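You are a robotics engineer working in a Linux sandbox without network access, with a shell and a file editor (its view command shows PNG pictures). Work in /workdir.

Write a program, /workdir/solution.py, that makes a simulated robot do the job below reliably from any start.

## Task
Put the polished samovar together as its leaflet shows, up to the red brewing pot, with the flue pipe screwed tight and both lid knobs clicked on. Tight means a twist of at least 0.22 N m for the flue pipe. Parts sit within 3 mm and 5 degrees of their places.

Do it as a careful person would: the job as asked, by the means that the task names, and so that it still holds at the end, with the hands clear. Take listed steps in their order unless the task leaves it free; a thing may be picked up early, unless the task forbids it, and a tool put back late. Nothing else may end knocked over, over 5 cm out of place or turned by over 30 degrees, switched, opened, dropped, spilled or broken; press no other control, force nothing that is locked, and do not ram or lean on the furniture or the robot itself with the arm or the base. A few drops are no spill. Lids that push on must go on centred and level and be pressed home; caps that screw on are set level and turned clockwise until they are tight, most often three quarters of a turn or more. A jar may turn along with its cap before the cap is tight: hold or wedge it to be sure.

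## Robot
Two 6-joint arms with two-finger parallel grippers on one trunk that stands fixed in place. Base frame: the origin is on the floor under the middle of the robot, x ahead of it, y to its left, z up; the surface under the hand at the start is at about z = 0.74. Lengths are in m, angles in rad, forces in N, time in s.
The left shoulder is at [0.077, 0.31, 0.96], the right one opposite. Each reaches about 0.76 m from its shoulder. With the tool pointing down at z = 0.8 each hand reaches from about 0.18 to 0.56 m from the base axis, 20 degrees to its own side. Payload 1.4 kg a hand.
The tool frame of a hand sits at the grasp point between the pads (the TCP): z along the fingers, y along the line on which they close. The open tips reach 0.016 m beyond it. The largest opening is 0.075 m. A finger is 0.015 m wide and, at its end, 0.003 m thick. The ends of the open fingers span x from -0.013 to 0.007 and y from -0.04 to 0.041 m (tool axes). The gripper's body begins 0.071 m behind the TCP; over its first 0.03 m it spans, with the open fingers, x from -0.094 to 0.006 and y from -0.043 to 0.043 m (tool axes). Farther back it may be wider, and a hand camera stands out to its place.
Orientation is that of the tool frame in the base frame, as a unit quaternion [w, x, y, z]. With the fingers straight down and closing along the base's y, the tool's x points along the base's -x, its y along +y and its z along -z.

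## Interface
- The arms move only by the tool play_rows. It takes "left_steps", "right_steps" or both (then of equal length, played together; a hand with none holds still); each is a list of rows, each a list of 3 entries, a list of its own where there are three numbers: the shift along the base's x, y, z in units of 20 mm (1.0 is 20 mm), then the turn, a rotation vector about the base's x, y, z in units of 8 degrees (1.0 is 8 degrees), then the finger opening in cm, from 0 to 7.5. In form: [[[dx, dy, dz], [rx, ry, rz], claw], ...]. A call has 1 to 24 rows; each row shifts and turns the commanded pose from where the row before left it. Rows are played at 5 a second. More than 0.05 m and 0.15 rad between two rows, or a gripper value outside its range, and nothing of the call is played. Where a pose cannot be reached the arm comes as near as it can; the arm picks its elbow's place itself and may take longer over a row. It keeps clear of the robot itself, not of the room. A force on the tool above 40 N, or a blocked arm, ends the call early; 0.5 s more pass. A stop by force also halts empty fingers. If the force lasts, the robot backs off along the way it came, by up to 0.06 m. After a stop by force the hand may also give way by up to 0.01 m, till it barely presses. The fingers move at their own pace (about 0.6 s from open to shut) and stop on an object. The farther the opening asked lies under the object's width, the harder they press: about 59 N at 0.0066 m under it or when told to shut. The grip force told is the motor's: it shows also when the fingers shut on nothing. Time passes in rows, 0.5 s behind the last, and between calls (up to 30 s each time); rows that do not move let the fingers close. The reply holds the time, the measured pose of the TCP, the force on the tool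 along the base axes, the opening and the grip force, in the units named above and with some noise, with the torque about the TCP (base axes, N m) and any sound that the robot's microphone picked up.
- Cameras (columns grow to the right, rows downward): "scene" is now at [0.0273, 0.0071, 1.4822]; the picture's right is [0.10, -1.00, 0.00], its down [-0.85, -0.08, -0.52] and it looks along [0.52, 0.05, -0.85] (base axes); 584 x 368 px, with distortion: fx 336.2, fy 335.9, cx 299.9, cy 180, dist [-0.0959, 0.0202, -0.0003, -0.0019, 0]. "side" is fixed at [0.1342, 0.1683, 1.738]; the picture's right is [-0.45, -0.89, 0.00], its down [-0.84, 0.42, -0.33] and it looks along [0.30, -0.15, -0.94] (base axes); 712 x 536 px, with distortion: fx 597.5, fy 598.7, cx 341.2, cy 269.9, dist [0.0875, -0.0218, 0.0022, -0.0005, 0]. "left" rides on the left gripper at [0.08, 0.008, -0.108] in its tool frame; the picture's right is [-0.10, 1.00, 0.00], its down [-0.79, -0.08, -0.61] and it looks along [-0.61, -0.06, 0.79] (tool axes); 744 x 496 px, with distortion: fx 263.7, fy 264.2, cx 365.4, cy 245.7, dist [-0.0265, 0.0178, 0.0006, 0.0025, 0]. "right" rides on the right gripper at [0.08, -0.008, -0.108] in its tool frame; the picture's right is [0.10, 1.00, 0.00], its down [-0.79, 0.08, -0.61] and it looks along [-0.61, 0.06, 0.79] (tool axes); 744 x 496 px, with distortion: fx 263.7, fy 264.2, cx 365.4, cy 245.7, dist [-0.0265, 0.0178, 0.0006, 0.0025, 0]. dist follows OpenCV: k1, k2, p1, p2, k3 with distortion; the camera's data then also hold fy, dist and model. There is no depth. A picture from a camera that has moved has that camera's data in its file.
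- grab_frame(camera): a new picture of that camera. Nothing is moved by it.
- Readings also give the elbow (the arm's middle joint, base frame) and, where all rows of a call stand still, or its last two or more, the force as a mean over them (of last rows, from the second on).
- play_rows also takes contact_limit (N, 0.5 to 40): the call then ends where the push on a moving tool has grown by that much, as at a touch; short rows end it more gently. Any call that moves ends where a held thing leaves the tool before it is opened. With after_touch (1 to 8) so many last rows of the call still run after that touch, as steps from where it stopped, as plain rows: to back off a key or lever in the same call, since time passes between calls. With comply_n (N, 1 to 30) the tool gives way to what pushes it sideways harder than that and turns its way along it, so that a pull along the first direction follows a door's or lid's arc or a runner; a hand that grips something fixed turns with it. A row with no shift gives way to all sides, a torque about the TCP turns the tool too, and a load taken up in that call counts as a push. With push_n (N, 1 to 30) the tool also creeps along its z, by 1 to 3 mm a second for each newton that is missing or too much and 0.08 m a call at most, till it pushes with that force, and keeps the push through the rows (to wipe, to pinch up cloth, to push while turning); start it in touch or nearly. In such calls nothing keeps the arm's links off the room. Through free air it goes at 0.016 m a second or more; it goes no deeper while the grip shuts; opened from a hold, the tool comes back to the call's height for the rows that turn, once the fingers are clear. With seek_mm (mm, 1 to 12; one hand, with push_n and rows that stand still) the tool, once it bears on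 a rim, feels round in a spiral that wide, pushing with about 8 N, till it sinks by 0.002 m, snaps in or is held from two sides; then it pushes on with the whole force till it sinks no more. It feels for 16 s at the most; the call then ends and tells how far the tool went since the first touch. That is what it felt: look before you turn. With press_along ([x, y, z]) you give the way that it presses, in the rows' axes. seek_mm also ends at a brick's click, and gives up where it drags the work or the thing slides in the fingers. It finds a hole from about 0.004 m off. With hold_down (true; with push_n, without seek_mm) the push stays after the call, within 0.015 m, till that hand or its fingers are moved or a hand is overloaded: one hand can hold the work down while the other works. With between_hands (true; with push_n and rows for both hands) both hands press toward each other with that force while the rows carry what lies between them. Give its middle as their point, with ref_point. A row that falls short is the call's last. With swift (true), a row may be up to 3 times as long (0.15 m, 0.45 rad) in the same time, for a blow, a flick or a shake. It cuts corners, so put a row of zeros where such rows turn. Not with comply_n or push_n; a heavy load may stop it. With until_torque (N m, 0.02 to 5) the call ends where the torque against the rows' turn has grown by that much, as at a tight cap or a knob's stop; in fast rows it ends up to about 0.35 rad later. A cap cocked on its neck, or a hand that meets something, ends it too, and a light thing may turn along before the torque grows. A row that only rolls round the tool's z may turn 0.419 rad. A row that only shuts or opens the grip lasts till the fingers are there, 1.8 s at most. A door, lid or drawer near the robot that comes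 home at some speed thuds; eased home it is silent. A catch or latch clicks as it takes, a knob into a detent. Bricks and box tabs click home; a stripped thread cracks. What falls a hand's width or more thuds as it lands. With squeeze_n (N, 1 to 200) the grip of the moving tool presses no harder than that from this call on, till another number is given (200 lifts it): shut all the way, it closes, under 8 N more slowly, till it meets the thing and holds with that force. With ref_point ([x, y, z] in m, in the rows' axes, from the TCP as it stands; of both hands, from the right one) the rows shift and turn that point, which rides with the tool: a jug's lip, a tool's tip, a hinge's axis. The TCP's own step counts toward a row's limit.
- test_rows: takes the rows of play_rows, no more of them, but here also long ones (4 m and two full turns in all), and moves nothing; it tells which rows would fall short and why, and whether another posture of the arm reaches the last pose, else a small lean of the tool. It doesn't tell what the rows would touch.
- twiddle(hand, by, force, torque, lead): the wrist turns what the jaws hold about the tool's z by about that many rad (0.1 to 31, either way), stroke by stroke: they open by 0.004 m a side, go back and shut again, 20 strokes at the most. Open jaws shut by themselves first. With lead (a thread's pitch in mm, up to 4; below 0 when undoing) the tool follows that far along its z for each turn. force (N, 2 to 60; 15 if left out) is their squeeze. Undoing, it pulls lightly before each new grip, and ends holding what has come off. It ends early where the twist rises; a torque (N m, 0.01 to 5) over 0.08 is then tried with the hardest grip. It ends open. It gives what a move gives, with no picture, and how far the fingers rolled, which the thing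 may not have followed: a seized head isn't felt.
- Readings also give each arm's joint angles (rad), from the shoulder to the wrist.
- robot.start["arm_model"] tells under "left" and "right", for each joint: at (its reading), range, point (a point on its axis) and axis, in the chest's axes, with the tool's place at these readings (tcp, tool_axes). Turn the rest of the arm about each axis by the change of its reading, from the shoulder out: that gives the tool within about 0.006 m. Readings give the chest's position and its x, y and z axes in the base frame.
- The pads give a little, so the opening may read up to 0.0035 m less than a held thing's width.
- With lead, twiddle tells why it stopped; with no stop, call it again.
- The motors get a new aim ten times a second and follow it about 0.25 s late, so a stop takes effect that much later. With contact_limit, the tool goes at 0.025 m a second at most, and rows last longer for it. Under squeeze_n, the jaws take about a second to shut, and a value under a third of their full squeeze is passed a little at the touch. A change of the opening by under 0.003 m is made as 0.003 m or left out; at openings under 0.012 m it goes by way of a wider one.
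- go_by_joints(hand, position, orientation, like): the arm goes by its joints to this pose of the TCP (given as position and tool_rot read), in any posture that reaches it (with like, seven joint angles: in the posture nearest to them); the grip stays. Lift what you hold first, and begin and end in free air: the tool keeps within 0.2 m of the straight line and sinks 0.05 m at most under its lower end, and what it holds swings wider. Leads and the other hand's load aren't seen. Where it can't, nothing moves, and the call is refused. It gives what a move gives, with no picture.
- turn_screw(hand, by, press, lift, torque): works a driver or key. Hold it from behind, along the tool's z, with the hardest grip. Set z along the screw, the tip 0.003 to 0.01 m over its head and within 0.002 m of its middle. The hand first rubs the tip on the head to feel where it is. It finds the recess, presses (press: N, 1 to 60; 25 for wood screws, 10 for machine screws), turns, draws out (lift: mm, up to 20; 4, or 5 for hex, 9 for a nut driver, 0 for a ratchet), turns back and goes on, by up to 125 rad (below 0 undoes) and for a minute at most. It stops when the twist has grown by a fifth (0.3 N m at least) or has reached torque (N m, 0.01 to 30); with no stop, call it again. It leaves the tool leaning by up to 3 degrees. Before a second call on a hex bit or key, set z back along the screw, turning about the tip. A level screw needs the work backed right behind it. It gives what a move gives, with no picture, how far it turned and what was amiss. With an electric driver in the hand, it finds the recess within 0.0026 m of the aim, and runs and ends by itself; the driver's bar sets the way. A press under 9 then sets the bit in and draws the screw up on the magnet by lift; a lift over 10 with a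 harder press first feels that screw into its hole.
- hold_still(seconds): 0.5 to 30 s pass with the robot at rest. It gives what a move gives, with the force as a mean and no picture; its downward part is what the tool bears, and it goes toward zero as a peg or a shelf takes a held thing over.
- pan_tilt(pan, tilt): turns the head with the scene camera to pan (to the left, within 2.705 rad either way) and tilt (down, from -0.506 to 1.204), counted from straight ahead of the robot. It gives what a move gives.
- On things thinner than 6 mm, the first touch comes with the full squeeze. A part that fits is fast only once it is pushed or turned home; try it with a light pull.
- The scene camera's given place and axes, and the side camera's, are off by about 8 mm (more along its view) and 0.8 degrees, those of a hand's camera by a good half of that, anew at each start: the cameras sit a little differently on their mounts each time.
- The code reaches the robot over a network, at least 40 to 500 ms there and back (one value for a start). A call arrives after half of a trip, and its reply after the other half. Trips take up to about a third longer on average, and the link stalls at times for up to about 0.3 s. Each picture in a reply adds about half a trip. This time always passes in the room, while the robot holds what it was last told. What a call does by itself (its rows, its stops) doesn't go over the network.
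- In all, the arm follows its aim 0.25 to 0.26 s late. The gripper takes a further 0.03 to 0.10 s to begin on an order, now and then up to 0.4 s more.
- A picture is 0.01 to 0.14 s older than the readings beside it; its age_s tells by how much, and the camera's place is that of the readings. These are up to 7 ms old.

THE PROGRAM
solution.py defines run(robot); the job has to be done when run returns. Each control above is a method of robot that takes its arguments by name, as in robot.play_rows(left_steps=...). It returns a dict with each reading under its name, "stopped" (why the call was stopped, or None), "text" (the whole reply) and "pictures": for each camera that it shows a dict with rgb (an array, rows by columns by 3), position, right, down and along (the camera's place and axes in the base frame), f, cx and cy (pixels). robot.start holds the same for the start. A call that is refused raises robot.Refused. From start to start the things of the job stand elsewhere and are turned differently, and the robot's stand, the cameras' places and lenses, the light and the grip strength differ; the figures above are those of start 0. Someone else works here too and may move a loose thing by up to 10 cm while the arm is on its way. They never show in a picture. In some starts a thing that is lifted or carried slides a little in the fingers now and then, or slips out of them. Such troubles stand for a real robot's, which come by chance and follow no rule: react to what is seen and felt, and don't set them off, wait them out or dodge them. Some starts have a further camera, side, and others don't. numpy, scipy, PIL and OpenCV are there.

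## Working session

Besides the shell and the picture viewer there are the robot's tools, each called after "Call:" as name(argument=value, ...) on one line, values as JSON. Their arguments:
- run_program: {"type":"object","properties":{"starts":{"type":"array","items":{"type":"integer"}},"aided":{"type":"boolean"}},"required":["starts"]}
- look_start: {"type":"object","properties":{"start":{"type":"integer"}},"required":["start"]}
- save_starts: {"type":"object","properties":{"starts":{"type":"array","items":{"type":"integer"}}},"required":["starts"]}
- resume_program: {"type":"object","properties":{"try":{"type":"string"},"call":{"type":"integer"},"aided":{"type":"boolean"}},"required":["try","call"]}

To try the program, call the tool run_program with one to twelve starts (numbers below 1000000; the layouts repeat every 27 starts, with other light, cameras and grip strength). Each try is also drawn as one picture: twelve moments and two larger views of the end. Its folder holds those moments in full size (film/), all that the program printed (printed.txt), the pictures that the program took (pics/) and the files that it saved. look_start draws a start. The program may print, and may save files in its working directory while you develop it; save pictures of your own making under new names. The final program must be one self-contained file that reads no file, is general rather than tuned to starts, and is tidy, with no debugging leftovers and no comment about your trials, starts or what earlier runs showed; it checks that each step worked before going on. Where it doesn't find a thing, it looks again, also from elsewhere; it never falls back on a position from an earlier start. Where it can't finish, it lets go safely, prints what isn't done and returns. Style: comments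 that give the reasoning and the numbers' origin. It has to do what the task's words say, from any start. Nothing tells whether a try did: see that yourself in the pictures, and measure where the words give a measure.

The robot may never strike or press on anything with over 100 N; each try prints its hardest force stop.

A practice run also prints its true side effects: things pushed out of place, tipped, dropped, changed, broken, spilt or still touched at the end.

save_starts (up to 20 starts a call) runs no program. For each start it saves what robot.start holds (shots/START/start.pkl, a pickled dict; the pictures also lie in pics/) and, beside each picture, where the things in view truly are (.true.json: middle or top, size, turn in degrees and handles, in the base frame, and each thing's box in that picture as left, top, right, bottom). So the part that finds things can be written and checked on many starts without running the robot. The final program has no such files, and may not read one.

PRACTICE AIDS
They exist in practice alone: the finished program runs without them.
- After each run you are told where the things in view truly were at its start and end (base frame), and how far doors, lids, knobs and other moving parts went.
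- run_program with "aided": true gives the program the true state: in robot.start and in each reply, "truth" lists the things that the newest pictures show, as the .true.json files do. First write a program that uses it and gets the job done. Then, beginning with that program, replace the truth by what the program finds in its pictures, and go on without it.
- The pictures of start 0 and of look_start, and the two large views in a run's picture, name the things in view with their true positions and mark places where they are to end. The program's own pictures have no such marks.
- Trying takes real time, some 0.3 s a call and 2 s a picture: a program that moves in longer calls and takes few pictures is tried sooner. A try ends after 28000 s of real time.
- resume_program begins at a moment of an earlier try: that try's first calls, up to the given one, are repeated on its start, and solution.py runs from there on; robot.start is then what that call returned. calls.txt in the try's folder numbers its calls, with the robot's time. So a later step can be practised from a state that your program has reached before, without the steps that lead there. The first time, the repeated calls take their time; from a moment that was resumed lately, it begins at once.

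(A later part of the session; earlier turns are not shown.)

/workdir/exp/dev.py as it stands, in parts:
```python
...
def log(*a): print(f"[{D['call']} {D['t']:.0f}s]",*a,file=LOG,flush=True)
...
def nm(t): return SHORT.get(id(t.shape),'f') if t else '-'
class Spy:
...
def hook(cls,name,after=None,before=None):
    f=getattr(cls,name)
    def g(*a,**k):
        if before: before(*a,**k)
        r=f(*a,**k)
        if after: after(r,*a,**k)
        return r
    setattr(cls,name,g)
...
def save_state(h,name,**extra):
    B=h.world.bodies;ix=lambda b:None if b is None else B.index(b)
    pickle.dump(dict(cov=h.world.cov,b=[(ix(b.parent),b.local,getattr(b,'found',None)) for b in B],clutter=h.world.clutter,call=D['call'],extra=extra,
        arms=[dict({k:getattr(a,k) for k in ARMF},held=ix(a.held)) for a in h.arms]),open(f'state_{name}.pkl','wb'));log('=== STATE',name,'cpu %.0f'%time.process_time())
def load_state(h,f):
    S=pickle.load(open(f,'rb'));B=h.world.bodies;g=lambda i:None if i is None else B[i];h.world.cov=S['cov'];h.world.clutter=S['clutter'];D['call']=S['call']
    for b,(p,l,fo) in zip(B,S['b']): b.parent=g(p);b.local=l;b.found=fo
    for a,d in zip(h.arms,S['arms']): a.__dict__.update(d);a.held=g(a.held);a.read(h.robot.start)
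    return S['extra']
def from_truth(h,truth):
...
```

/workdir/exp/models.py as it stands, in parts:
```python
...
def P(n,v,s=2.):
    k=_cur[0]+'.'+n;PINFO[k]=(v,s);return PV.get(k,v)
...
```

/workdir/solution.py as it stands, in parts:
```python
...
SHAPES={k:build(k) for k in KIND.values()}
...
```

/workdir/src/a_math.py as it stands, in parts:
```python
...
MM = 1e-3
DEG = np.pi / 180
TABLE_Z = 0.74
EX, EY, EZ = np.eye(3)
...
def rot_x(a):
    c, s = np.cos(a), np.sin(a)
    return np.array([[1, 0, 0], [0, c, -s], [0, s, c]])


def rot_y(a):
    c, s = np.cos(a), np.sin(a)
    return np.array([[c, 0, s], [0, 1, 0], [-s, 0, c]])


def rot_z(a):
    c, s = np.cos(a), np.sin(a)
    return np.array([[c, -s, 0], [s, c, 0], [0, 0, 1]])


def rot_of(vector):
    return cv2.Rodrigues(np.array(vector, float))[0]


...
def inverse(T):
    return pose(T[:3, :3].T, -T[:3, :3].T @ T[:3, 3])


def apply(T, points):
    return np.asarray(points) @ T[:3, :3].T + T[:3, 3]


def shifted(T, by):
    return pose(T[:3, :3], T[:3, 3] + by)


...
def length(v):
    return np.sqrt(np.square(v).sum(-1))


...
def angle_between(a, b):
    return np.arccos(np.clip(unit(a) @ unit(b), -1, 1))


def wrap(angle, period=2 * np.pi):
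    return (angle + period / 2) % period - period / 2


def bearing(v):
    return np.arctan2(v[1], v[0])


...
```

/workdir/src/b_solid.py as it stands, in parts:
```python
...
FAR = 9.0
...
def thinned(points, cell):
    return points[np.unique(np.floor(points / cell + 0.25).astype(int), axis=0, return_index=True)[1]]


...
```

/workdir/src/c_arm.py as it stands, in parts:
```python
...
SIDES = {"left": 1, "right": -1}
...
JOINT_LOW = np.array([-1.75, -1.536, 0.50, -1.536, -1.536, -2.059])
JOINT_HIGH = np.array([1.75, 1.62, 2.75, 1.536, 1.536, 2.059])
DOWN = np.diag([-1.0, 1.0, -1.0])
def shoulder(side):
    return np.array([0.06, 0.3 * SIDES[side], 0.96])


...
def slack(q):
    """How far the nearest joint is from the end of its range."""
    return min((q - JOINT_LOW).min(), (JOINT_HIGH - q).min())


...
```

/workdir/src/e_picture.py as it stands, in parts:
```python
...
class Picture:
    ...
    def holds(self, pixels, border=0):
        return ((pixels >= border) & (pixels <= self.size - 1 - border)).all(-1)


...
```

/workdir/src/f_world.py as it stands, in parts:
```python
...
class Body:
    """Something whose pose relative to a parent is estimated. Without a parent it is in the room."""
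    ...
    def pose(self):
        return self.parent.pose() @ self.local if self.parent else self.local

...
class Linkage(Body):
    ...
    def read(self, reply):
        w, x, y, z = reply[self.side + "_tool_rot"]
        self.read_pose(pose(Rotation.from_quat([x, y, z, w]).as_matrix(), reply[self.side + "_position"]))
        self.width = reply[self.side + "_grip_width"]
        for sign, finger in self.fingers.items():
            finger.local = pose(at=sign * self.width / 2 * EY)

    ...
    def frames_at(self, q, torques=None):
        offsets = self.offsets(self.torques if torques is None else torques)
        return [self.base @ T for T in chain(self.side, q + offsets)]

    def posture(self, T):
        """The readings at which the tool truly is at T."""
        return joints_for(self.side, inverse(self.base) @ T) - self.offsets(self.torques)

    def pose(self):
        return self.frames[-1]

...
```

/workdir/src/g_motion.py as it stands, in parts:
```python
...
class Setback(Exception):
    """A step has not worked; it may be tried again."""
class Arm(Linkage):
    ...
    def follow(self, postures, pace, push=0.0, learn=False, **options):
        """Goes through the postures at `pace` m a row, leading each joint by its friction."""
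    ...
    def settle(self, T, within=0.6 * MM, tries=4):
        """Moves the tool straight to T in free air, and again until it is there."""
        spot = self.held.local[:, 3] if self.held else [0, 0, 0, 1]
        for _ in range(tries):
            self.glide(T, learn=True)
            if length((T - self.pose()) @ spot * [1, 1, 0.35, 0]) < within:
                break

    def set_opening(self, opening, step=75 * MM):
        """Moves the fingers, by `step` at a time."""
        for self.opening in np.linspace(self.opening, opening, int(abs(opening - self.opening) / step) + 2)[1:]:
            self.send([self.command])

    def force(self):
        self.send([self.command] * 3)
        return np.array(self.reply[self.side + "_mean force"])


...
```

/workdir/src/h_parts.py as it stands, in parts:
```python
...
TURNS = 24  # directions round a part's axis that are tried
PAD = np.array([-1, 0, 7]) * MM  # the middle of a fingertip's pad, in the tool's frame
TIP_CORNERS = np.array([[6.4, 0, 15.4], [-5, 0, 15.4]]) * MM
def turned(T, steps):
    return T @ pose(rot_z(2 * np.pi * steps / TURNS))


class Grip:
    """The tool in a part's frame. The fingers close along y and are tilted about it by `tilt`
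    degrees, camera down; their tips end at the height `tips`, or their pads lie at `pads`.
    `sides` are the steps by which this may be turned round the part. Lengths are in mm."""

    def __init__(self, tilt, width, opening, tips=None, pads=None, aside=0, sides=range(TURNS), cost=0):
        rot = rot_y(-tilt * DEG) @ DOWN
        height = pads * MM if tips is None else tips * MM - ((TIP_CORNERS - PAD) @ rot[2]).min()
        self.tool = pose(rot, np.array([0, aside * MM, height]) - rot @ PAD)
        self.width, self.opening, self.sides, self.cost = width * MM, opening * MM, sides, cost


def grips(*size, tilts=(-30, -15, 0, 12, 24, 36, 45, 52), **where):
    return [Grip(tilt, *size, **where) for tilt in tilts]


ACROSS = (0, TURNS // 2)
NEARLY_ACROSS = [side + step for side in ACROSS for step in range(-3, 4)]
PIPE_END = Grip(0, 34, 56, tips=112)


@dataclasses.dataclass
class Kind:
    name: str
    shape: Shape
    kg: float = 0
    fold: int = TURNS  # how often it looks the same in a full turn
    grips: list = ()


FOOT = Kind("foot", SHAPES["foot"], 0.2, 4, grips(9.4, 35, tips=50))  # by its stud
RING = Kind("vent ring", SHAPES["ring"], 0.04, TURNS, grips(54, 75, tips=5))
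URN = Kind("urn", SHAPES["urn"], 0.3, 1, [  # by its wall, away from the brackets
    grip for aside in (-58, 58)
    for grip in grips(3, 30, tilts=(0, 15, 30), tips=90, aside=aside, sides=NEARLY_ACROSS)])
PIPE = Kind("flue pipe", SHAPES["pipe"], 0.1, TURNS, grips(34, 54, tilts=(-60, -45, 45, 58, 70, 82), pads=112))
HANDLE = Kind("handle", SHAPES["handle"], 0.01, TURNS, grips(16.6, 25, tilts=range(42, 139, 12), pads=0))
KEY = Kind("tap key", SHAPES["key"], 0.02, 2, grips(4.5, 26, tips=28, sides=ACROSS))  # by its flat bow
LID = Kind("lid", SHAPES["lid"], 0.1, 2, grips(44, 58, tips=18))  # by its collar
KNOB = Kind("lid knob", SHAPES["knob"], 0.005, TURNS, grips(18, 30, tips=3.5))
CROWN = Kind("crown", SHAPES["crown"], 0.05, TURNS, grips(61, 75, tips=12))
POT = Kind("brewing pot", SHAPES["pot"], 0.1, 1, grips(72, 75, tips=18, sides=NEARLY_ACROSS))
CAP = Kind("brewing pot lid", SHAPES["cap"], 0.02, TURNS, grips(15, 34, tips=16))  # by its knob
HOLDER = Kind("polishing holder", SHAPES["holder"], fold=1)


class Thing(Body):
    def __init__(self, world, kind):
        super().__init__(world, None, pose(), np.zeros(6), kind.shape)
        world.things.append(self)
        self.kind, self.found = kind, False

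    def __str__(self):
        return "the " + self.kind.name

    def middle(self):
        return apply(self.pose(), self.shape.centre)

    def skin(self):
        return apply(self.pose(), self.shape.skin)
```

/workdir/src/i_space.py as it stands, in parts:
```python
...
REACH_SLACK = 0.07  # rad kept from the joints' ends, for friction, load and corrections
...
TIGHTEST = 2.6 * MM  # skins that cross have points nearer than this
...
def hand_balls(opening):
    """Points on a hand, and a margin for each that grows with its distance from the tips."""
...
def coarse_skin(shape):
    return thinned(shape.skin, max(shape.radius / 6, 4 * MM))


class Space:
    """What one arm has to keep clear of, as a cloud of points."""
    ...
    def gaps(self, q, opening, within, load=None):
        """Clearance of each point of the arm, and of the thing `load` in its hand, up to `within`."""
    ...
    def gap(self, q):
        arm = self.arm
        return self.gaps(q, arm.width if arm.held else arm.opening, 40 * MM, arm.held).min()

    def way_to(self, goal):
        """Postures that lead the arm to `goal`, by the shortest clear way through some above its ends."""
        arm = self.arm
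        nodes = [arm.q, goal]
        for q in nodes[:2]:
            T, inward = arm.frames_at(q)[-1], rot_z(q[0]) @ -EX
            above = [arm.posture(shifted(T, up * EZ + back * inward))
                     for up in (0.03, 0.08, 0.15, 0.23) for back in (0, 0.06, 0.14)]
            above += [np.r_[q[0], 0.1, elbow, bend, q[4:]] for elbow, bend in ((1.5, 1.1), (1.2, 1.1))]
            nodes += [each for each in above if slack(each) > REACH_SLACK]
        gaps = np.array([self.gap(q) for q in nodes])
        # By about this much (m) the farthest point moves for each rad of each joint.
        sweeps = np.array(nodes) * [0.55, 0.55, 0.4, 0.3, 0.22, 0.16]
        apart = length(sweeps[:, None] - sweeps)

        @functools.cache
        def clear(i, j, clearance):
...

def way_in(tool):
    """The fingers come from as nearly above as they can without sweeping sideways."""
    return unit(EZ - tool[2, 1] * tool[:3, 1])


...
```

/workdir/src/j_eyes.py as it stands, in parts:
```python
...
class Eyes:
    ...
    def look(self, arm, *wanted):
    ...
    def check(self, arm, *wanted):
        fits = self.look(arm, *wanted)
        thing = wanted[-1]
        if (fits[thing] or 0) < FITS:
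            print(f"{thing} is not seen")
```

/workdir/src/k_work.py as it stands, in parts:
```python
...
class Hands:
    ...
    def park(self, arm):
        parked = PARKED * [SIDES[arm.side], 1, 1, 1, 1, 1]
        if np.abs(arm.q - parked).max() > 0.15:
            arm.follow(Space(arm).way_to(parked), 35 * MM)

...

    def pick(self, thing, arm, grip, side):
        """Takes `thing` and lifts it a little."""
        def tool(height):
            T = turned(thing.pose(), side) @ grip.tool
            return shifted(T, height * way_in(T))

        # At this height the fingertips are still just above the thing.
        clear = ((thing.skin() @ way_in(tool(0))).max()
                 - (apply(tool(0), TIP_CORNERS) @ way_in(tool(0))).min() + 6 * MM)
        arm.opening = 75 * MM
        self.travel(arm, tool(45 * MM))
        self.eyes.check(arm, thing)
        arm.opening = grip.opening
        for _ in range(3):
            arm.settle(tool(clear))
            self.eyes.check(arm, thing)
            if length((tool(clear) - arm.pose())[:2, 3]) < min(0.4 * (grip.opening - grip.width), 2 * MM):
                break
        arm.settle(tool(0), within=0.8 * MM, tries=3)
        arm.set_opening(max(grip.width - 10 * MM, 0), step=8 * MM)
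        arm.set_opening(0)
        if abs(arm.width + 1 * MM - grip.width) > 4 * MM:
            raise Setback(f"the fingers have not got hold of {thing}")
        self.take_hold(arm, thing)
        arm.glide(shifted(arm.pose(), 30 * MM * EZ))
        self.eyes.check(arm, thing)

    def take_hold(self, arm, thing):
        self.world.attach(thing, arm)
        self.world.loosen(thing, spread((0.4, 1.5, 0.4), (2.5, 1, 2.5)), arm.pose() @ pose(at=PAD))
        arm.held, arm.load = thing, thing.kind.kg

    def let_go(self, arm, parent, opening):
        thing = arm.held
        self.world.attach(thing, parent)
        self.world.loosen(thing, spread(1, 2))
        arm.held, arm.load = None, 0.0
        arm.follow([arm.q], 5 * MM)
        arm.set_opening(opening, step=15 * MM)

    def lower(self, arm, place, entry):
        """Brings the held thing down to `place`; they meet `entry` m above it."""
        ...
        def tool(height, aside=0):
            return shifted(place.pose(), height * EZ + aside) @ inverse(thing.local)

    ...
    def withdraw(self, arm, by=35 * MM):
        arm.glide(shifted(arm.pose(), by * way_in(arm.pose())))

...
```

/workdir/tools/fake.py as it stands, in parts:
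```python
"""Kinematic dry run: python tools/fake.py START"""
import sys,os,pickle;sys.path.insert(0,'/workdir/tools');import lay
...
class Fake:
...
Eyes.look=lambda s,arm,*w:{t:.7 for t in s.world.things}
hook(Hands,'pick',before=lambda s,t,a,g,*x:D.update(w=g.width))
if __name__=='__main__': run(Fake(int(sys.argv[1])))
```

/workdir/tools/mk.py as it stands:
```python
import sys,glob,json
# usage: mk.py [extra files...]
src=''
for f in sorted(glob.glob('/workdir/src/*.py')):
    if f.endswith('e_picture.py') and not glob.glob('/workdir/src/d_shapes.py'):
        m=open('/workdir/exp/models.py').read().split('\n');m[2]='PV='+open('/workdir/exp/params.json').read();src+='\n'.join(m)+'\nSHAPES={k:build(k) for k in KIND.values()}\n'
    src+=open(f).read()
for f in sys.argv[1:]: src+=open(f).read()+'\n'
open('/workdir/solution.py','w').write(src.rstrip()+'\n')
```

```bash
cd /workdir; export OMP_NUM_THREADS=1 OPENBLAS_NUM_THREADS=1; python - <<'E'
s=open('src/h_parts.py').read()
a=s.index('class Grip');b=s.index('class Thing')
s=s[:a]+'''class Grip:
    """A way of holding a part; lengths in mm, angles in degrees. The fingers close along the part's y
    and are tilted about it by `tilt`, camera down. On a part that stands their tips end at `height`.
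    On one that lies they cross its axis at `height` and end `past` beyond it. `sides` are the steps
    by which the grip may be turned round the part; fingers that come `askew` turn the part as they shut."""

    def __init__(self, tilt, width, opening, height, past=None, aside=0, sides=range(TURNS), askew=0, cost=0):
        rot = rot_y(-tilt * DEG) @ DOWN
        corners = (TIP_CORNERS - PAD) @ rot.T / MM
        pad = ((0, aside, height - corners[:, 2].min()) if past is None
               else (np.sign(tilt) * (past - (np.sign(tilt) * corners[:, 0]).max()), aside, height))
        self.tools = [turned(pose(), side) @ pose(rot, np.array(pad) * MM - rot @ PAD) for side in sides]
        self.askew = pose(rot_z(askew * DEG))
        self.width, self.opening, self.cost = width * MM, opening * MM, cost + abs(askew) / 12


def grips(*size, tilts=(-30, -15, 0, 12, 24, 34, 41, 47, 52), **options):
    return [Grip(tilt, *size, **options) for tilt in tilts]


ACROSS = (0, TURNS // 2)
NEARLY_ACROSS = [side + step for side in ACROSS for step in range(-3, 4)]
ALONG = [90 + sign * tilt for sign in (-1, 1) for tilt in (6, 18, 30, 40, 47)]
PIPE_END = Grip(0, 34, 56, 112)


@dataclasses.dataclass(eq=False)
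class Kind:
    name: str
    shape: Shape
    kg: float = 0
    fold: int = TURNS  # how often it looks the same in a full turn
    grips: list = ()

    def alike(self, T):
        """The poses that cannot be told from T."""
        ends = (T, T @ pose(rot_x(np.pi))) if self is HANDLE else (T,)
        return [turned(end, steps) for end in ends for steps in range(0, TURNS, TURNS // self.fold)]


FOOT = Kind("foot", SHAPES["foot"], 0.2, 4, grips(9.4, 35, 50))  # by its stud
RING = Kind("vent ring", SHAPES["ring"], 0.04, TURNS, grips(54, 75, 5))
URN = Kind("urn", SHAPES["urn"], 0.3, 1, [  # by its wall, away from the brackets
    grip for aside in (-58, 58) for grip in grips(3, 30, 90, tilts=(0, 15, 30), aside=aside, sides=NEARLY_ACROSS)])
PIPE = Kind("flue pipe", SHAPES["pipe"], 0.1, TURNS, grips(34, 48, 112, past=7, tilts=(45, 58, 70, 82)) + [
    grip for height in (24, 68, 112) for grip in grips(34, 48, height, past=7, tilts=ALONG, cost=abs(height - 68) / 80)])
HANDLE = Kind("handle", SHAPES["handle"], 0.01, TURNS, grips(16.6, 25, 0, past=7, tilts=ALONG))
KEY = Kind("tap key", SHAPES["key"], 0.02, 2, [  # by the faces of its bow or, less well, by its edges
    *(grip for askew in (0, -15, 15, -30, 30) for grip in grips(4.5, 34, 28, sides=ACROSS, askew=askew)),
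    *grips(31.4, 48, 27, sides=(5, 6, 7, 17, 18, 19), cost=2)])
LID = Kind("lid", SHAPES["lid"], 0.1, 2, grips(44, 58, 18))  # by its collar
KNOB = Kind("lid knob", SHAPES["knob"], 0.005, TURNS, grips(18, 30, 3.5))
CROWN = Kind("crown", SHAPES["crown"], 0.05, TURNS, grips(61, 75, 12))
POT = Kind("brewing pot", SHAPES["pot"], 0.1, 1, grips(72, 75, 18, sides=NEARLY_ACROSS))
CAP = Kind("brewing pot lid", SHAPES["cap"], 0.02, TURNS, grips(15, 34, 16))  # by its knob
HOLDER = Kind("polishing holder", SHAPES["holder"], fold=1)


'''+s[b:]
open('src/h_parts.py','w').write(s)
s=open('src/i_space.py').read()
a=s.index('@dataclasses.dataclass\nclass Move')
s=s[:a]+'''@dataclasses.dataclass
class Move:
    cost: float = np.inf
    arm: Arm = None
    grip: Grip = None
    tool: np.ndarray = None  # in the thing's frame
    goal: np.ndarray = None

    def __bool__(self):
        return self.arm is not None


class Planner:
    """Weighs the ways of moving one thing."""

    def __init__(self, thing, grips=None, but=()):
        self.thing, self.grips = thing, grips or thing.kind.grips
        self.spaces = {arm: Space(arm, [thing, *but], other_arm=False) for arm in thing.world.arms}
        self.efforts = {}

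    def effort(self, arm, tool, opening, rise):
        key = arm, (tool + 1e-7).round(4).tobytes(), opening, rise
        if key not in self.efforts:
            self.efforts[key] = effort(self.spaces[arm], tool, opening, rise)
        return self.efforts[key]

    def picks(self, start):
        """The ways of picking the thing up from the pose `start`, best first."""
        picks = [Move(grip.cost + self.effort(arm, start @ grip.askew @ tool, grip.opening, HOVER), arm, grip, tool)
                 for arm in self.spaces for grip in self.grips for tool in grip.tools]
        return sorted((pick for pick in picks if pick.cost < np.inf), key=lambda pick: pick.cost)

    def best(self, picks, goals, rise=HOVER):
        """The easiest move that begins with one of `picks` and ends at one of the poses `goals`."""
        best = Move()
        for pick, goal in itertools.product(picks, goals):
            if pick.cost > best.cost - 0.05:
                break
            cost = pick.cost + self.effort(pick.arm, goal @ pick.tool, pick.grip.opening, rise)
            if cost < best.cost:
                best = dataclasses.replace(pick, cost=cost, goal=goal)
        return best


'''
s=s.replace("def way_in(","HOVER = 40 * MM  # from this far above a hand takes its first look\n\n\ndef way_in(")
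open('src/i_space.py','w').write(s)
s=open('src/k_work.py').read()
s=s.replace('''thing, arm, grip, side):
        """Takes `thing` and lifts it a little."""
''','''thing, move):
        """Takes `thing` and lifts it a little."""
        arm, grip = move.arm, move.grip

''').replace("turned(thing.pose(), side) @ grip.tool","thing.pose() @ grip.askew @ move.tool").replace("tool(45 * MM)","tool(HOVER)")
s=s.replace("        self.take_hold(arm, thing)\n","        self.take_hold(arm, thing)\n        thing.local = thing.local @ grip.askew\n")
open('src/k_work.py','w').write(s)
s=open('tools/fake.py').read().replace("lambda s,t,a,g,*x:D.update(w=g.width)","lambda s,t,m:D.update(w=m.grip.width)");open('tools/fake.py','w').write(s)
E
cat > src/m_job.py <<'E'
# ----------------------------------------------------------------------------
# The job
# ----------------------------------------------------------------------------

HAND_ROOM = 62 * MM  # half a hand's width, and a little more


class Seat(Body):
    """Where a part belongs on another (mm). They meet `entry` mm above it; `press` N push it home."""

    def __init__(self, parent, at, entry, press=8, rot=np.eye(3)):
        super().__init__(parent.world, parent, pose(rot, np.array(at) * MM))
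        self.entry, self.press = entry * MM, press


class Job(Hands):
    def __init__(self, robot):
        super().__init__(robot)
        kinds = FOOT, RING, URN, PIPE, HANDLE, HANDLE, KEY, LID, KNOB, KNOB, CROWN, POT, CAP
        self.loose = [Thing(self.world, kind) for kind in kinds]
        self.holder = Thing(self.world, HOLDER)
        self.table = None  # corners of the part of the table that may be used
        self.reserved = np.zeros((0, 2))  # the plan view of the samovar that is to be

    def the(self, kind):
        return next(thing for thing in self.world.things if thing.kind is kind)

    def free_spots(self, thing):
        """Places on the table where `thing` can be set down and taken up again; two for each arm."""
        others = [other.skin() for other in self.world.things if other.found and other is not thing]
        taken = cKDTree(thinned(np.vstack([self.reserved] + [points[:, :2] for points in others + self.world.clutter]), 5 * MM))
        radius = length((thing.skin() - thing.middle())[:, :2]).max()
        (x0, y0), (x1, y1) = self.table + [[0.7 * radius], [-0.7 * radius]]
        grid = np.mgrid[max(x0, 0.27):x1:0.01, y0:y1:0.01].reshape(2, -1).T
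        room = taken.query(grid)[0]
        usable = (room > radius + 12 * MM) & (cKDTree(self.reserved).query(grid)[0] > HAND_ROOM + 8 * MM)
        spots = []
        for side in SIDES:
            # An arm works best about 0.33 m from its shoulder.
            reach = length(grid - shoulder(side)[:2])
            merit = np.where(usable, np.minimum(room, radius + 0.05) - 2 * np.square(reach - 0.33), -FAR)
            for _ in range(2):
                if merit.max() > -FAR:
                    spots.append(np.r_[grid[merit.argmax()], TABLE_Z])
                    merit[length(grid - spots[-1][:2]) < 0.08] = -FAR
        return spots

    def resting_poses(self, thing, spot):
        """`thing` at `spot`, the same side up as now, turned in every way."""
        now = shifted(thing.pose(), -np.r_[thing.middle()[:2], thing.skin()[:, 2].min()])
        return [turned(pose(at=spot), steps) @ now for steps in range(0, TURNS, 2)]

    def shift(self, thing, move):
        """Carries out a move that ends on the table."""
        self.pick(thing, move)
        self.lower(move.arm, Body(self.world, None, move.goal), 0)
        self.let_go(move.arm, None, move.grip.opening)
        self.withdraw(move.arm)
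        self.eyes.check(move.arm, thing)

    def set_aside(self, thing, depth=0):
        goals = [T for spot in self.free_spots(thing) for T in self.resting_poses(thing, spot)]
        self.shift(thing, self.prepare(thing, goals, depth=depth))

    def prepare(self, thing, goals, rise=HOVER, grips=None, depth=0):
        """A move that takes `thing` to one of `goals`. If there is none, makes one possible: by
        setting the thing down elsewhere to grip it anew, or by clearing away what is in the way."""
        for _ in range(4):
            planner = Planner(thing, grips)
            picks = planner.picks(thing.pose())
            if move := planner.best(picks, goals, rise):
                return move
            first, least = None, np.inf
            for spot in self.free_spots(thing) if picks else ():
                for T in self.resting_poses(thing, spot):
                    if (there := planner.best(picks, thing.kind.alike(T))) and there.cost < least:
                        cost = there.cost + planner.best(planner.picks(T), goals, rise).cost
                        if cost < least:
                            first, least = there, cost
                if first:
                    break
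            if first:
                self.shift(thing, first)
                continue
            near = sorted((other for other in self.loose if other is not thing),
                          key=lambda other: length(other.middle() - thing.middle()))
            in_the_way = next((group for count in (1, 2) for group in itertools.combinations(near[:5], count)
                               if Planner(thing, grips, but=group).picks(thing.pose())), None)
            if not in_the_way or picks or depth > 1:
                break
            self.set_aside(in_the_way[0], depth + 1)
        raise Setback(f"no hand can move {thing}")

    def choose_site(self):
        """The urn's pose over the table, with its tap to the robot, where both arms can work on it
        and the fewest parts have to make way."""
        def cost(site):
            return len(self.in_the_way(site)) + np.square((site[:2, 3] - [0.35, 0.02]) / [0.06, 0.08]).sum()

        front = max(0.33, self.table[0, 0] + 50 * MM)  # the foot's pads lie 46 mm from its middle
        return min((pose(rot_z(-np.pi / 2), (x, y, TABLE_Z)) for x in np.arange(front, front + 0.05, 0.01)
                    for y in np.arange(-0.06, 0.125, 0.01)), key=cost)

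    def in_the_way(self, site):
        outline = cKDTree(apply(site, coarse_skin(URN.shape))[:, :2])
        return [thing for thing in self.loose if thing.kind is not FOOT and (
            length(apply(thing.pose(), coarse_skin(thing.shape))[:, :2] - site[:2, 3]).min() < 76 * MM
            or thing.kind not in (RING, URN, PIPE) and outline.query(thing.middle()[:2])[0] < HAND_ROOM)]

    def place_foot(self):
        if self.table is None:
            # The table is square to the robot, so it reaches at least as far as the things on it.
            soles = np.vstack([thing.skin() for thing in self.world.things if thing.found])
            soles = soles[soles[:, 2] < TABLE_Z + 18 * MM, :2]
            self.table = np.array([soles.min(0), soles.max(0)])
        site, foot = self.choose_site(), self.the(FOOT)
        self.reserved = apply(site, coarse_skin(URN.shape))[:, :2]
        for thing in self.in_the_way(site):
            self.set_aside(thing)
        self.shift(foot, self.prepare(foot, FOOT.alike(site)))
        self.loose.remove(foot)

    def stand_pipe(self):
        pipe = self.the(PIPE)
        if pipe.pose()[2, 2] < 0.9:
            self.shift(pipe, self.prepare(pipe, [T for spot in self.free_spots(pipe) for T in PIPE.alike(pose(at=spot))]))

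    def fit(self, kind, seat):
        things = [thing for thing in self.loose if thing.kind is kind]
        thing = min(things, key=lambda thing: min(length(thing.middle() - shoulder(side)) for side in SIDES))
        move = self.prepare(thing, kind.alike(seat.pose()), seat.entry + 30 * MM, [PIPE_END] if kind is PIPE else None)
        place = Body(self.world, seat.parent, inverse(seat.parent.pose()) @ move.goal)
        self.pick(thing, move)
        self.lower(move.arm, place, seat.entry)
        self.fasten(move.arm, place, seat)
        self.let_go(move.arm, seat.parent, move.grip.opening)
        self.withdraw(move.arm)
        self.eyes.check(move.arm, seat.parent, thing)
        self.loose.remove(thing)

    def fasten(self, arm, place, seat):
        pass

    def steps(self):
        foot, urn, pipe, lid, crown, pot = map(self.the, (FOOT, URN, PIPE, LID, CROWN, POT))

        def facing(parent, yaw):
            return rot_z(yaw - bearing(parent.pose()[:, 0]))

        def quarter():
            return -np.pi / 2 + wrap(bearing(foot.pose()[:, 0]), np.pi / 2)

        lying = rot_x(np.pi / 2)
        return [
            ("foot", self.place_foot),
            ("ring", lambda: self.fit(RING, Seat(foot, (0, 0, 32), 8))),
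            ("urn", lambda: self.fit(URN, Seat(foot, (0, 0, 51), 20, rot=facing(foot, quarter())))),
            ("stand", self.stand_pipe),
            ("pipe", lambda: self.fit(PIPE, Seat(foot, (0, 0, 60), 14))),
            ("handle1", lambda: self.fit(HANDLE, Seat(urn, (81, 0, 93), 8, rot=lying))),
            ("handle2", lambda: self.fit(HANDLE, Seat(urn, (-81, 0, 93), 8, rot=lying))),
            ("key", lambda: self.fit(KEY, Seat(urn, (0, -86, 27.5), 20))),
            ("lid", lambda: self.fit(LID, Seat(urn, (0, 0, 106), 30))),
            ("knob1", lambda: self.fit(KNOB, Seat(lid, (43.6, 0, 13), 9, 26))),
            ("knob2", lambda: self.fit(KNOB, Seat(lid, (-43.6, 0, 13), 9, 26))),
            ("crown", lambda: self.fit(CROWN, Seat(lid, (0, 0, 26), 16))),
            ("pot", lambda: self.fit(POT, Seat(crown, (0, 0, 21.6), 9, rot=facing(crown, bearing(urn.pose()[:, 0]))))),
            ("cap", lambda: self.fit(CAP, Seat(pot, (0, 0, 51.5), 7))),
        ]


E
cat > exp/e3.py <<'E'
RESUME=None
def log_move(s,t,m): log('MOVE',nm(t),m.arm.side,'cost %.1f'%m.cost,'tilt %.0f'%(angle_between(m.tool[:3,2],-EZ)/DEG),'w %.0f'%(m.grip.width*1e3),'from',t.middle()[:2]*1e3,'to',m.goal[:3,3]*1e3);D.setdefault('moves',[]).append(f'{nm(t)}:{m.arm.side[0]}{m.cost:.0f}')
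hook(Hands,'pick',before=log_move)
def fasten(h,a,place,seat):
    t=a.held
    def rep(tag): log(tag,'miss',(t.pose()-place.pose())[:3,3]*1e3,'force',a.force(),a.reply[a.side+'_moment'])
    rep('lowered');q=a.q
    if t.kind is PIPE:
        T=a.pose();tot=0;ax=t.pose()[:3,3]
        for stroke in range(D.get('strokes',7)):
            while a.q[5]<1.7:
                T=pose(at=ax)@pose(rot_z(-.2))@pose(at=-ax)@T;T[2,3]=a.pose()[2,3];tot+=.2
                a.follow([a.posture(T)],.003,push=6);log('screw %.1f'%tot,(a.pose()-T)[:3,3]*1e3,'z %.1f'%(t.pose()[2,3]*1e3),(a.command-a.q)[5].round(3),a.reply[a.side+'_force'],a.reply[a.side+'_moment'])
                if abs(a.reply[a.side+'_moment'][2])>.35: break
            h.eyes.look(a,h.the(FOOT),h.the(URN),t);log([(u['name'],u['yaw']) for u in D['truth'] if u['name'] in('samovar foot','samovar urn','flue pipe')])
            if abs(a.reply[a.side+'_moment'][2])>.35: break
            h.let_go(a,seat.parent,.05);Q=[]
            while not Q or Q[-1][5]>-1.7: T=pose(at=ax)@pose(rot_z(.2))@pose(at=-ax)@T;Q.append(a.posture(T))
            a.follow(Q,.01);a.settle(T);a.set_opening(0);h.take_hold(a,t)
        q=a.q
    else:
        for F in (8,14,20,26) if t.kind is KNOB else (4,) if t.kind in(HANDLE,KEY) else (9,):
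            a.follow([q],.005,push=F);rep('press %d'%F)
    a.follow([q],.005,push=9.81*a.load+1);rep('eased');h.eyes.look(a,seat.parent,t)
Job.fasten=fasten
def run(robot):
    robot=Spy(robot);h=Job(robot);w=h.world;first=0
    if RESUME:
        x=load_state(h,RESUME);first=x['i'];h.table=x['table'];h.reserved=x['reserved'];h.loose=[w.things[i] for i in x['loose']]
    else:
        log('missing',from_truth(h,robot.start['truth']))
        for a in h.arms: h.eyes.look(a)
    for i,(name,step) in enumerate(h.steps()):
        if i<first: continue
        save_state(h,name,i=i,table=h.table,reserved=h.reserved,loose=[w.things.index(t) for t in h.loose])
        globals()['SEATED']=dict(urn=8,pipe=30,foot=3,stand=3,ring=3).get(name,5)*MM
        step()
    for a in h.arms: h.park(a)
E
cat > tmp/p1.py <<'E'
import sys,traceback
__name__='x';exec(open('/workdir/tools/fake.py').read());D['strokes']=1
for n in eval(sys.argv[1]):
    D['moves']=[];t0=time.process_time()
    try: run(Fake(n));r='ok'
    except Setback as e: r='FAIL '+str(e)
    print(n,r,'%.0fs cpu %.0f'%(D['t'],time.process_time()-t0),' '.join(D['moves']),flush=True)
E
python tools/mk.py exp/dev.py exp/e3.py; (python tmp/p1.py "range(14)" > tmp/o1 2>&1 & python tmp/p1.py "range(14,27)" > tmp/o2 2>&1; wait); cat tmp/o1 tmp/o2
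```

```text
0 FAIL no hand can move the flue pipe 192s cpu 3 foot:l0 ring:l1 urn:l0 pipe:l2 pipe:l2
1 FAIL no hand can move the flue pipe 192s cpu 0 
2 FAIL the left arm finds no clear way 240s cpu 4 crown:r0 foot:l0 ring:l1 urn:l0 pipe:l1 pipe:l2 pipe:l3
3 FAIL the left arm finds no clear way 236s cpu 4 key:l0 foot:l0 ring:l1 urn:l0 pipe:l2 pipe:l2 pipe:l1
4 FAIL no hand can move the flue pipe 142s cpu 3 pipe:l0 foot:l0 ring:l1 urn:l0
5 FAIL no hand can move the flue pipe 185s cpu 3 key:r0 crown:r0 foot:l0 ring:l1 urn:l1
6 FAIL no hand can move the flue pipe 206s cpu 2 crown:l0 pot:r0 foot:l0 ring:l1 urn:l3
7 FAIL the left arm finds no clear way 329s cpu 6 lid:r0 knob:l1 knob:l1 crown:l0 foot:l0 ring:l3 urn:l0 pipe:l3 pipe:l2 pipe:l4
8 FAIL no hand can move the flue pipe 151s cpu 2 foot:l0 ring:l1 urn:l0 pipe:l2
9 FAIL no hand can move the flue pipe 242s cpu 4 ring:r1 foot:l0 ring:r1 urn:l1 pipe:l4 pipe:l2
10 FAIL no hand can move the flue pipe 231s cpu 3 knob:r1 crown:l0 foot:l1 ring:l1 urn:l1 pipe:l7
11 FAIL no hand can move the flue pipe 249s cpu 4 knob:l1 cap:l0 foot:l0 ring:l1 urn:l2 pipe:l3 pipe:l2
12 FAIL no hand can move the flue pipe 193s cpu 2 crown:r0 foot:l0 ring:l1 urn:l1 pipe:l5
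13 FAIL no hand can move the flue pipe 220s cpu 4 knob:r1 foot:l0 ring:l1 urn:l0 pipe:l1 pipe:l2
14 FAIL the left arm finds no clear way 294s cpu 4 lid:l0 knob:r1 crown:l0 foot:l0 ring:l1 urn:l0 pipe:l5 pipe:l1
15 FAIL no hand can move the handle 269s cpu 2 lid:l0 foot:l0 ring:l1 urn:l3 pipe:l4 pipe:l2
16 FAIL the left arm finds no clear way 239s cpu 3 lid:r0 crown:l0 foot:l0 ring:l1 urn:l1 pipe:l4 pipe:l2
17 FAIL the left arm finds no clear way 276s cpu 4 lid:r0 crown:r0 foot:l0 ring:l1 urn:l0 pipe:l2 pipe:l2 pipe:l1
18 FAIL no hand can move the handle 290s cpu 3 lid:l0 crown:l0 foot:l0 ring:l1 urn:l2 pipe:l4 pipe:l2
19 FAIL the left arm finds no clear way 247s cpu 3 knob:l1 crown:r0 foot:l0 ring:l1 urn:l0 pipe:l4 pipe:l3
20 FAIL no hand can move the flue pipe 162s cpu 2 crown:r0 foot:l0 ring:l1 urn:l1
21 FAIL the left arm finds no clear way 255s cpu 3 ring:r1 knob:l1 foot:l1 ring:r1 urn:l0 pipe:l6 pipe:l2
22 FAIL the left arm finds no clear way 264s cpu 3 lid:r0 knob:r1 cap:l0 foot:l0 ring:l1 urn:l0 pipe:l4 pipe:l4
23 FAIL the right arm finds no clear way 295s cpu 5 lid:r0 foot:l0 ring:l1 urn:l1 pipe:l3 pipe:l2 pipe:l5 pipe:r1
24 FAIL no hand can move the handle 247s cpu 2 lid:l0 foot:l0 ring:l2 urn:l0 pipe:l2 pipe:l1
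25 FAIL the left arm finds no clear way 214s cpu 3 lid:l0 crown:r0 foot:l0 ring:l1 urn:l0 pipe:l2
26 FAIL the right arm finds no clear way 183s cpu 3 cap:l0 foot:r0 ring:r1 urn:l4 pipe:r5
```

```bash
cd /workdir; export OMP_NUM_THREADS=1 OPENBLAS_NUM_THREADS=1; python - <<'E'
s=open('src/i_space.py').read()
s=s.replace('''            T, inward = arm.frames_at(q)[-1], rot_z(q[0]) @ -EX
            above = [arm.posture(shifted(T, up * EZ + back * inward))
                     for up in (0.03, 0.08, 0.15, 0.23) for back in (0, 0.06, 0.14)]
''','''            # Higher up, the hand may have to draw back, or to lean back about what it holds.
            T, (out, across, _) = arm.frames_at(q)[-1], rot_z(q[0]).T
            pivot = pose(at=(T @ arm.held.local if arm.held else T)[:3, 3])
            above = [arm.posture(shifted(pivot, up * EZ - back * out) @ pose(rot_of(-lean * across)) @ inverse(pivot) @ T)
                     for up in (0.03, 0.08, 0.14, 0.22) for back, lean in ((0, 0), (0.06, 0), (0.14, 0), (0, 0.45), (0.1, 0.3))]
''')
open('src/i_space.py','w').write(s)
E
cat > tmp/p2.py <<'E'
import sys,traceback,collections
__name__='x';exec(open('/workdir/tools/fake.py').read());D['strokes']=1
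def why(space,tool,opening,rise):
    if tool[2,2]>0 or abs(tool[2,1])>.55: return None
    a=space.arm
    for tag,T in(('low',tool),('high',shifted(tool,rise*way_in(tool)))):
        q=a.posture(T)
        if slack(q)<REACH_SLACK: return f'{tag} j{np.argmin(np.minimum(q-JOINT_LOW,JOINT_HIGH-q))+1}'
        g=space.gaps(q,opening,.02);hb=hand_balls(round(opening,3));i=g.argmin()
        if g[i]<TIGHTEST: return f'{tag} gap {g[i]*1e3:.0f} '+(f'{(hb[i,:3]*1e3).round()}@{(apply(T,hb[i,:3])*1e3).round()}' if i<len(hb) else 'limb')
    return 'ok'
hook(Job,'prepare',before=lambda h,t,goals,rise=HOVER,grips=None,depth=0:D.update(prep=(h,t,goals,rise,grips)))
hook(Space,'way_to',before=lambda s,g:D.update(way=(s,g)))
for n in eval(sys.argv[1]):
    D['moves']=[]
    try: run(Fake(n));print(n,'ok')
    except Setback as e:
        print(n,e,D['moves'])
        if 'way' in str(e):
            s,g=D['way']
            for q in(s.arm.q,g): print('  ',q,s.arm.frames_at(q)[-1][:3,3]*1e3,'gap',s.gap(q)*1e3,s.arm.held)
            continue
        h,t,goals,rise,grips=D['prep'];P=Planner(t,grips);picks=P.picks(t.pose());print('  at',t.middle()*1e3,'picks',len(picks),'goals',len(goals),goals and goals[0][:3,3]*1e3,'spots',[s[:2]*1e3 for s in h.free_spots(t)])
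        for a in h.arms:
            if picks: C=collections.Counter(why(P.spaces[a],G@p.tool,p.grip.opening,rise) for p in picks if p.arm is a for G in goals)
            else: C=collections.Counter(why(P.spaces[a],t.pose()@g.askew@T,g.opening,HOVER) for g in P.grips for T in g.tools)
            print('  ',a.side,[(k,v) for k,v in C.items() if k and 'gap' not in k],sorted([k for k in C if k and 'gap' in k],key=lambda k:-float(k.split()[2]))[:3])
E
python tools/mk.py exp/dev.py exp/e3.py; python tmp/p2.py "[0,1,2,4,8,15,25,26]"
```

```text
0 no hand can move the flue pipe ['foot:l0', 'ring:l1', 'urn:l0', 'pipe:l2', 'pipe:l2']
  at [456.2  81.1 805.6] picks 11 goals 24 [337.2 -50.  798. ] spots [array([389.1, 324. ]), array([379.1, 214. ]), array([ 419.1, -166. ]), array([ 499.1, -176. ])]
   left [('high j4', 88), ('low j4', 88), ('low j6', 88)] []
   right [] []
1 no hand can move the flue pipe []
  at [283.2  24.  757. ] picks 12 goals 0 [] spots []
   left [] []
   right [] []
2 no hand can move the handle ['crown:r0', 'foot:l0', 'ring:l1', 'urn:l0', 'pipe:l1', 'pipe:l2', 'pipe:l3']
  at [ 620. -203.  757.] picks 0 goals 48 [345.4 -61.  879. ] spots [array([384.2, 360.9]), array([384.2, 250.9]), array([ 484.2, -259.1]), array([464.2, -29.1])]
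   left [('low j3', 40), ('low j4', 10)] []
   right [('low j6', 31), ('low j3', 19)] []
4 no hand can move the flue pipe ['pipe:l0', 'foot:l0', 'ring:l1', 'urn:l0']
  at [508.3 123.1 754.9] picks 0 goals 96 [478.4 253.1 740. ] spots [array([478.4, 253.1]), array([368.4, 253.1]), array([518.4, 103.1]), array([338.4, 253.1])]
   left [('low j3', 94)] ['low gap 1 [-5. 27. 15.]@[510. 147. 741.]', 'low gap 1 [ 4. 27. 15.]@[547. 149. 741.]', 'low gap -4 [  31.    0. -104.]@[423.  90. 860.]']
   right [('low j3', 139), ('low j4', 4)] ['low gap -6 [  31.    0. -104.]@[424.  64. 849.]', 'low gap -6 [ 101.  -18. -134.]@[328.  45. 838.]', 'low gap -6 [  70.   13. -120.]@[339. 127. 833.]']
8 no hand can move the flue pipe ['foot:l0', 'ring:l1', 'urn:l0', 'pipe:l2']
  at [493.4  19.6 805.8] picks 0 goals 24 [350.   19.9 798. ] spots [array([386.4, 252.5]), array([376.4, 392.5]), array([ 366.4, -227.5]), array([ 396.4, -317.5])]
   left [('low j3', 14), ('high j3', 1), ('low j6', 8), ('high j4', 1)] []
   right [('low j3', 17), ('low j6', 7)] []
15 no hand can move the handle ['lid:l0', 'foot:l0', 'ring:l1', 'urn:l3', 'pipe:l4', 'pipe:l2']
  at [617. -46. 757.] picks 0 goals 48 [368.8 -61.1 879.6] spots [array([337.6, 475.9]), array([407.6, 185.9]), array([ 407.6, -194.1]), array([477.6, -74.1])]
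   left [('low j3', 41), ('low j6', 9)] []
   right [('low j6', 28), ('low j3', 22)] []
25 the left arm finds no clear way ['lid:l0', 'crown:r0', 'foot:l0', 'ring:l1', 'urn:l0', 'pipe:l2']
   [-0.2  0.8  1.7  1.2  0.  -0. ] [299.6 251.5 795.8] gap 30.075436836520364 the flue pipe
   [-1.1  0.5  2.2 -0.6 -0.1 -0. ] [ 271.6 -135.   840.6] gap 10.814186139959762 the flue pipe
26 no hand can move the handle ['cap:l0', 'foot:r0', 'ring:r1', 'urn:l4', 'pipe:r5', 'pipe:l6', 'pipe:r4']
  at [ 574. -300.  757.] picks 0 goals 48 [ 330. -131.  879.] spots [array([441.1, 233.4]), array([461.1, 153.4]), array([ 381.1, -376.6]), array([ 461.1, -366.6])]
   left [('low j4', 12), ('low j3', 38)] []
   right [('low j6', 37), ('low j3', 13)] []
```

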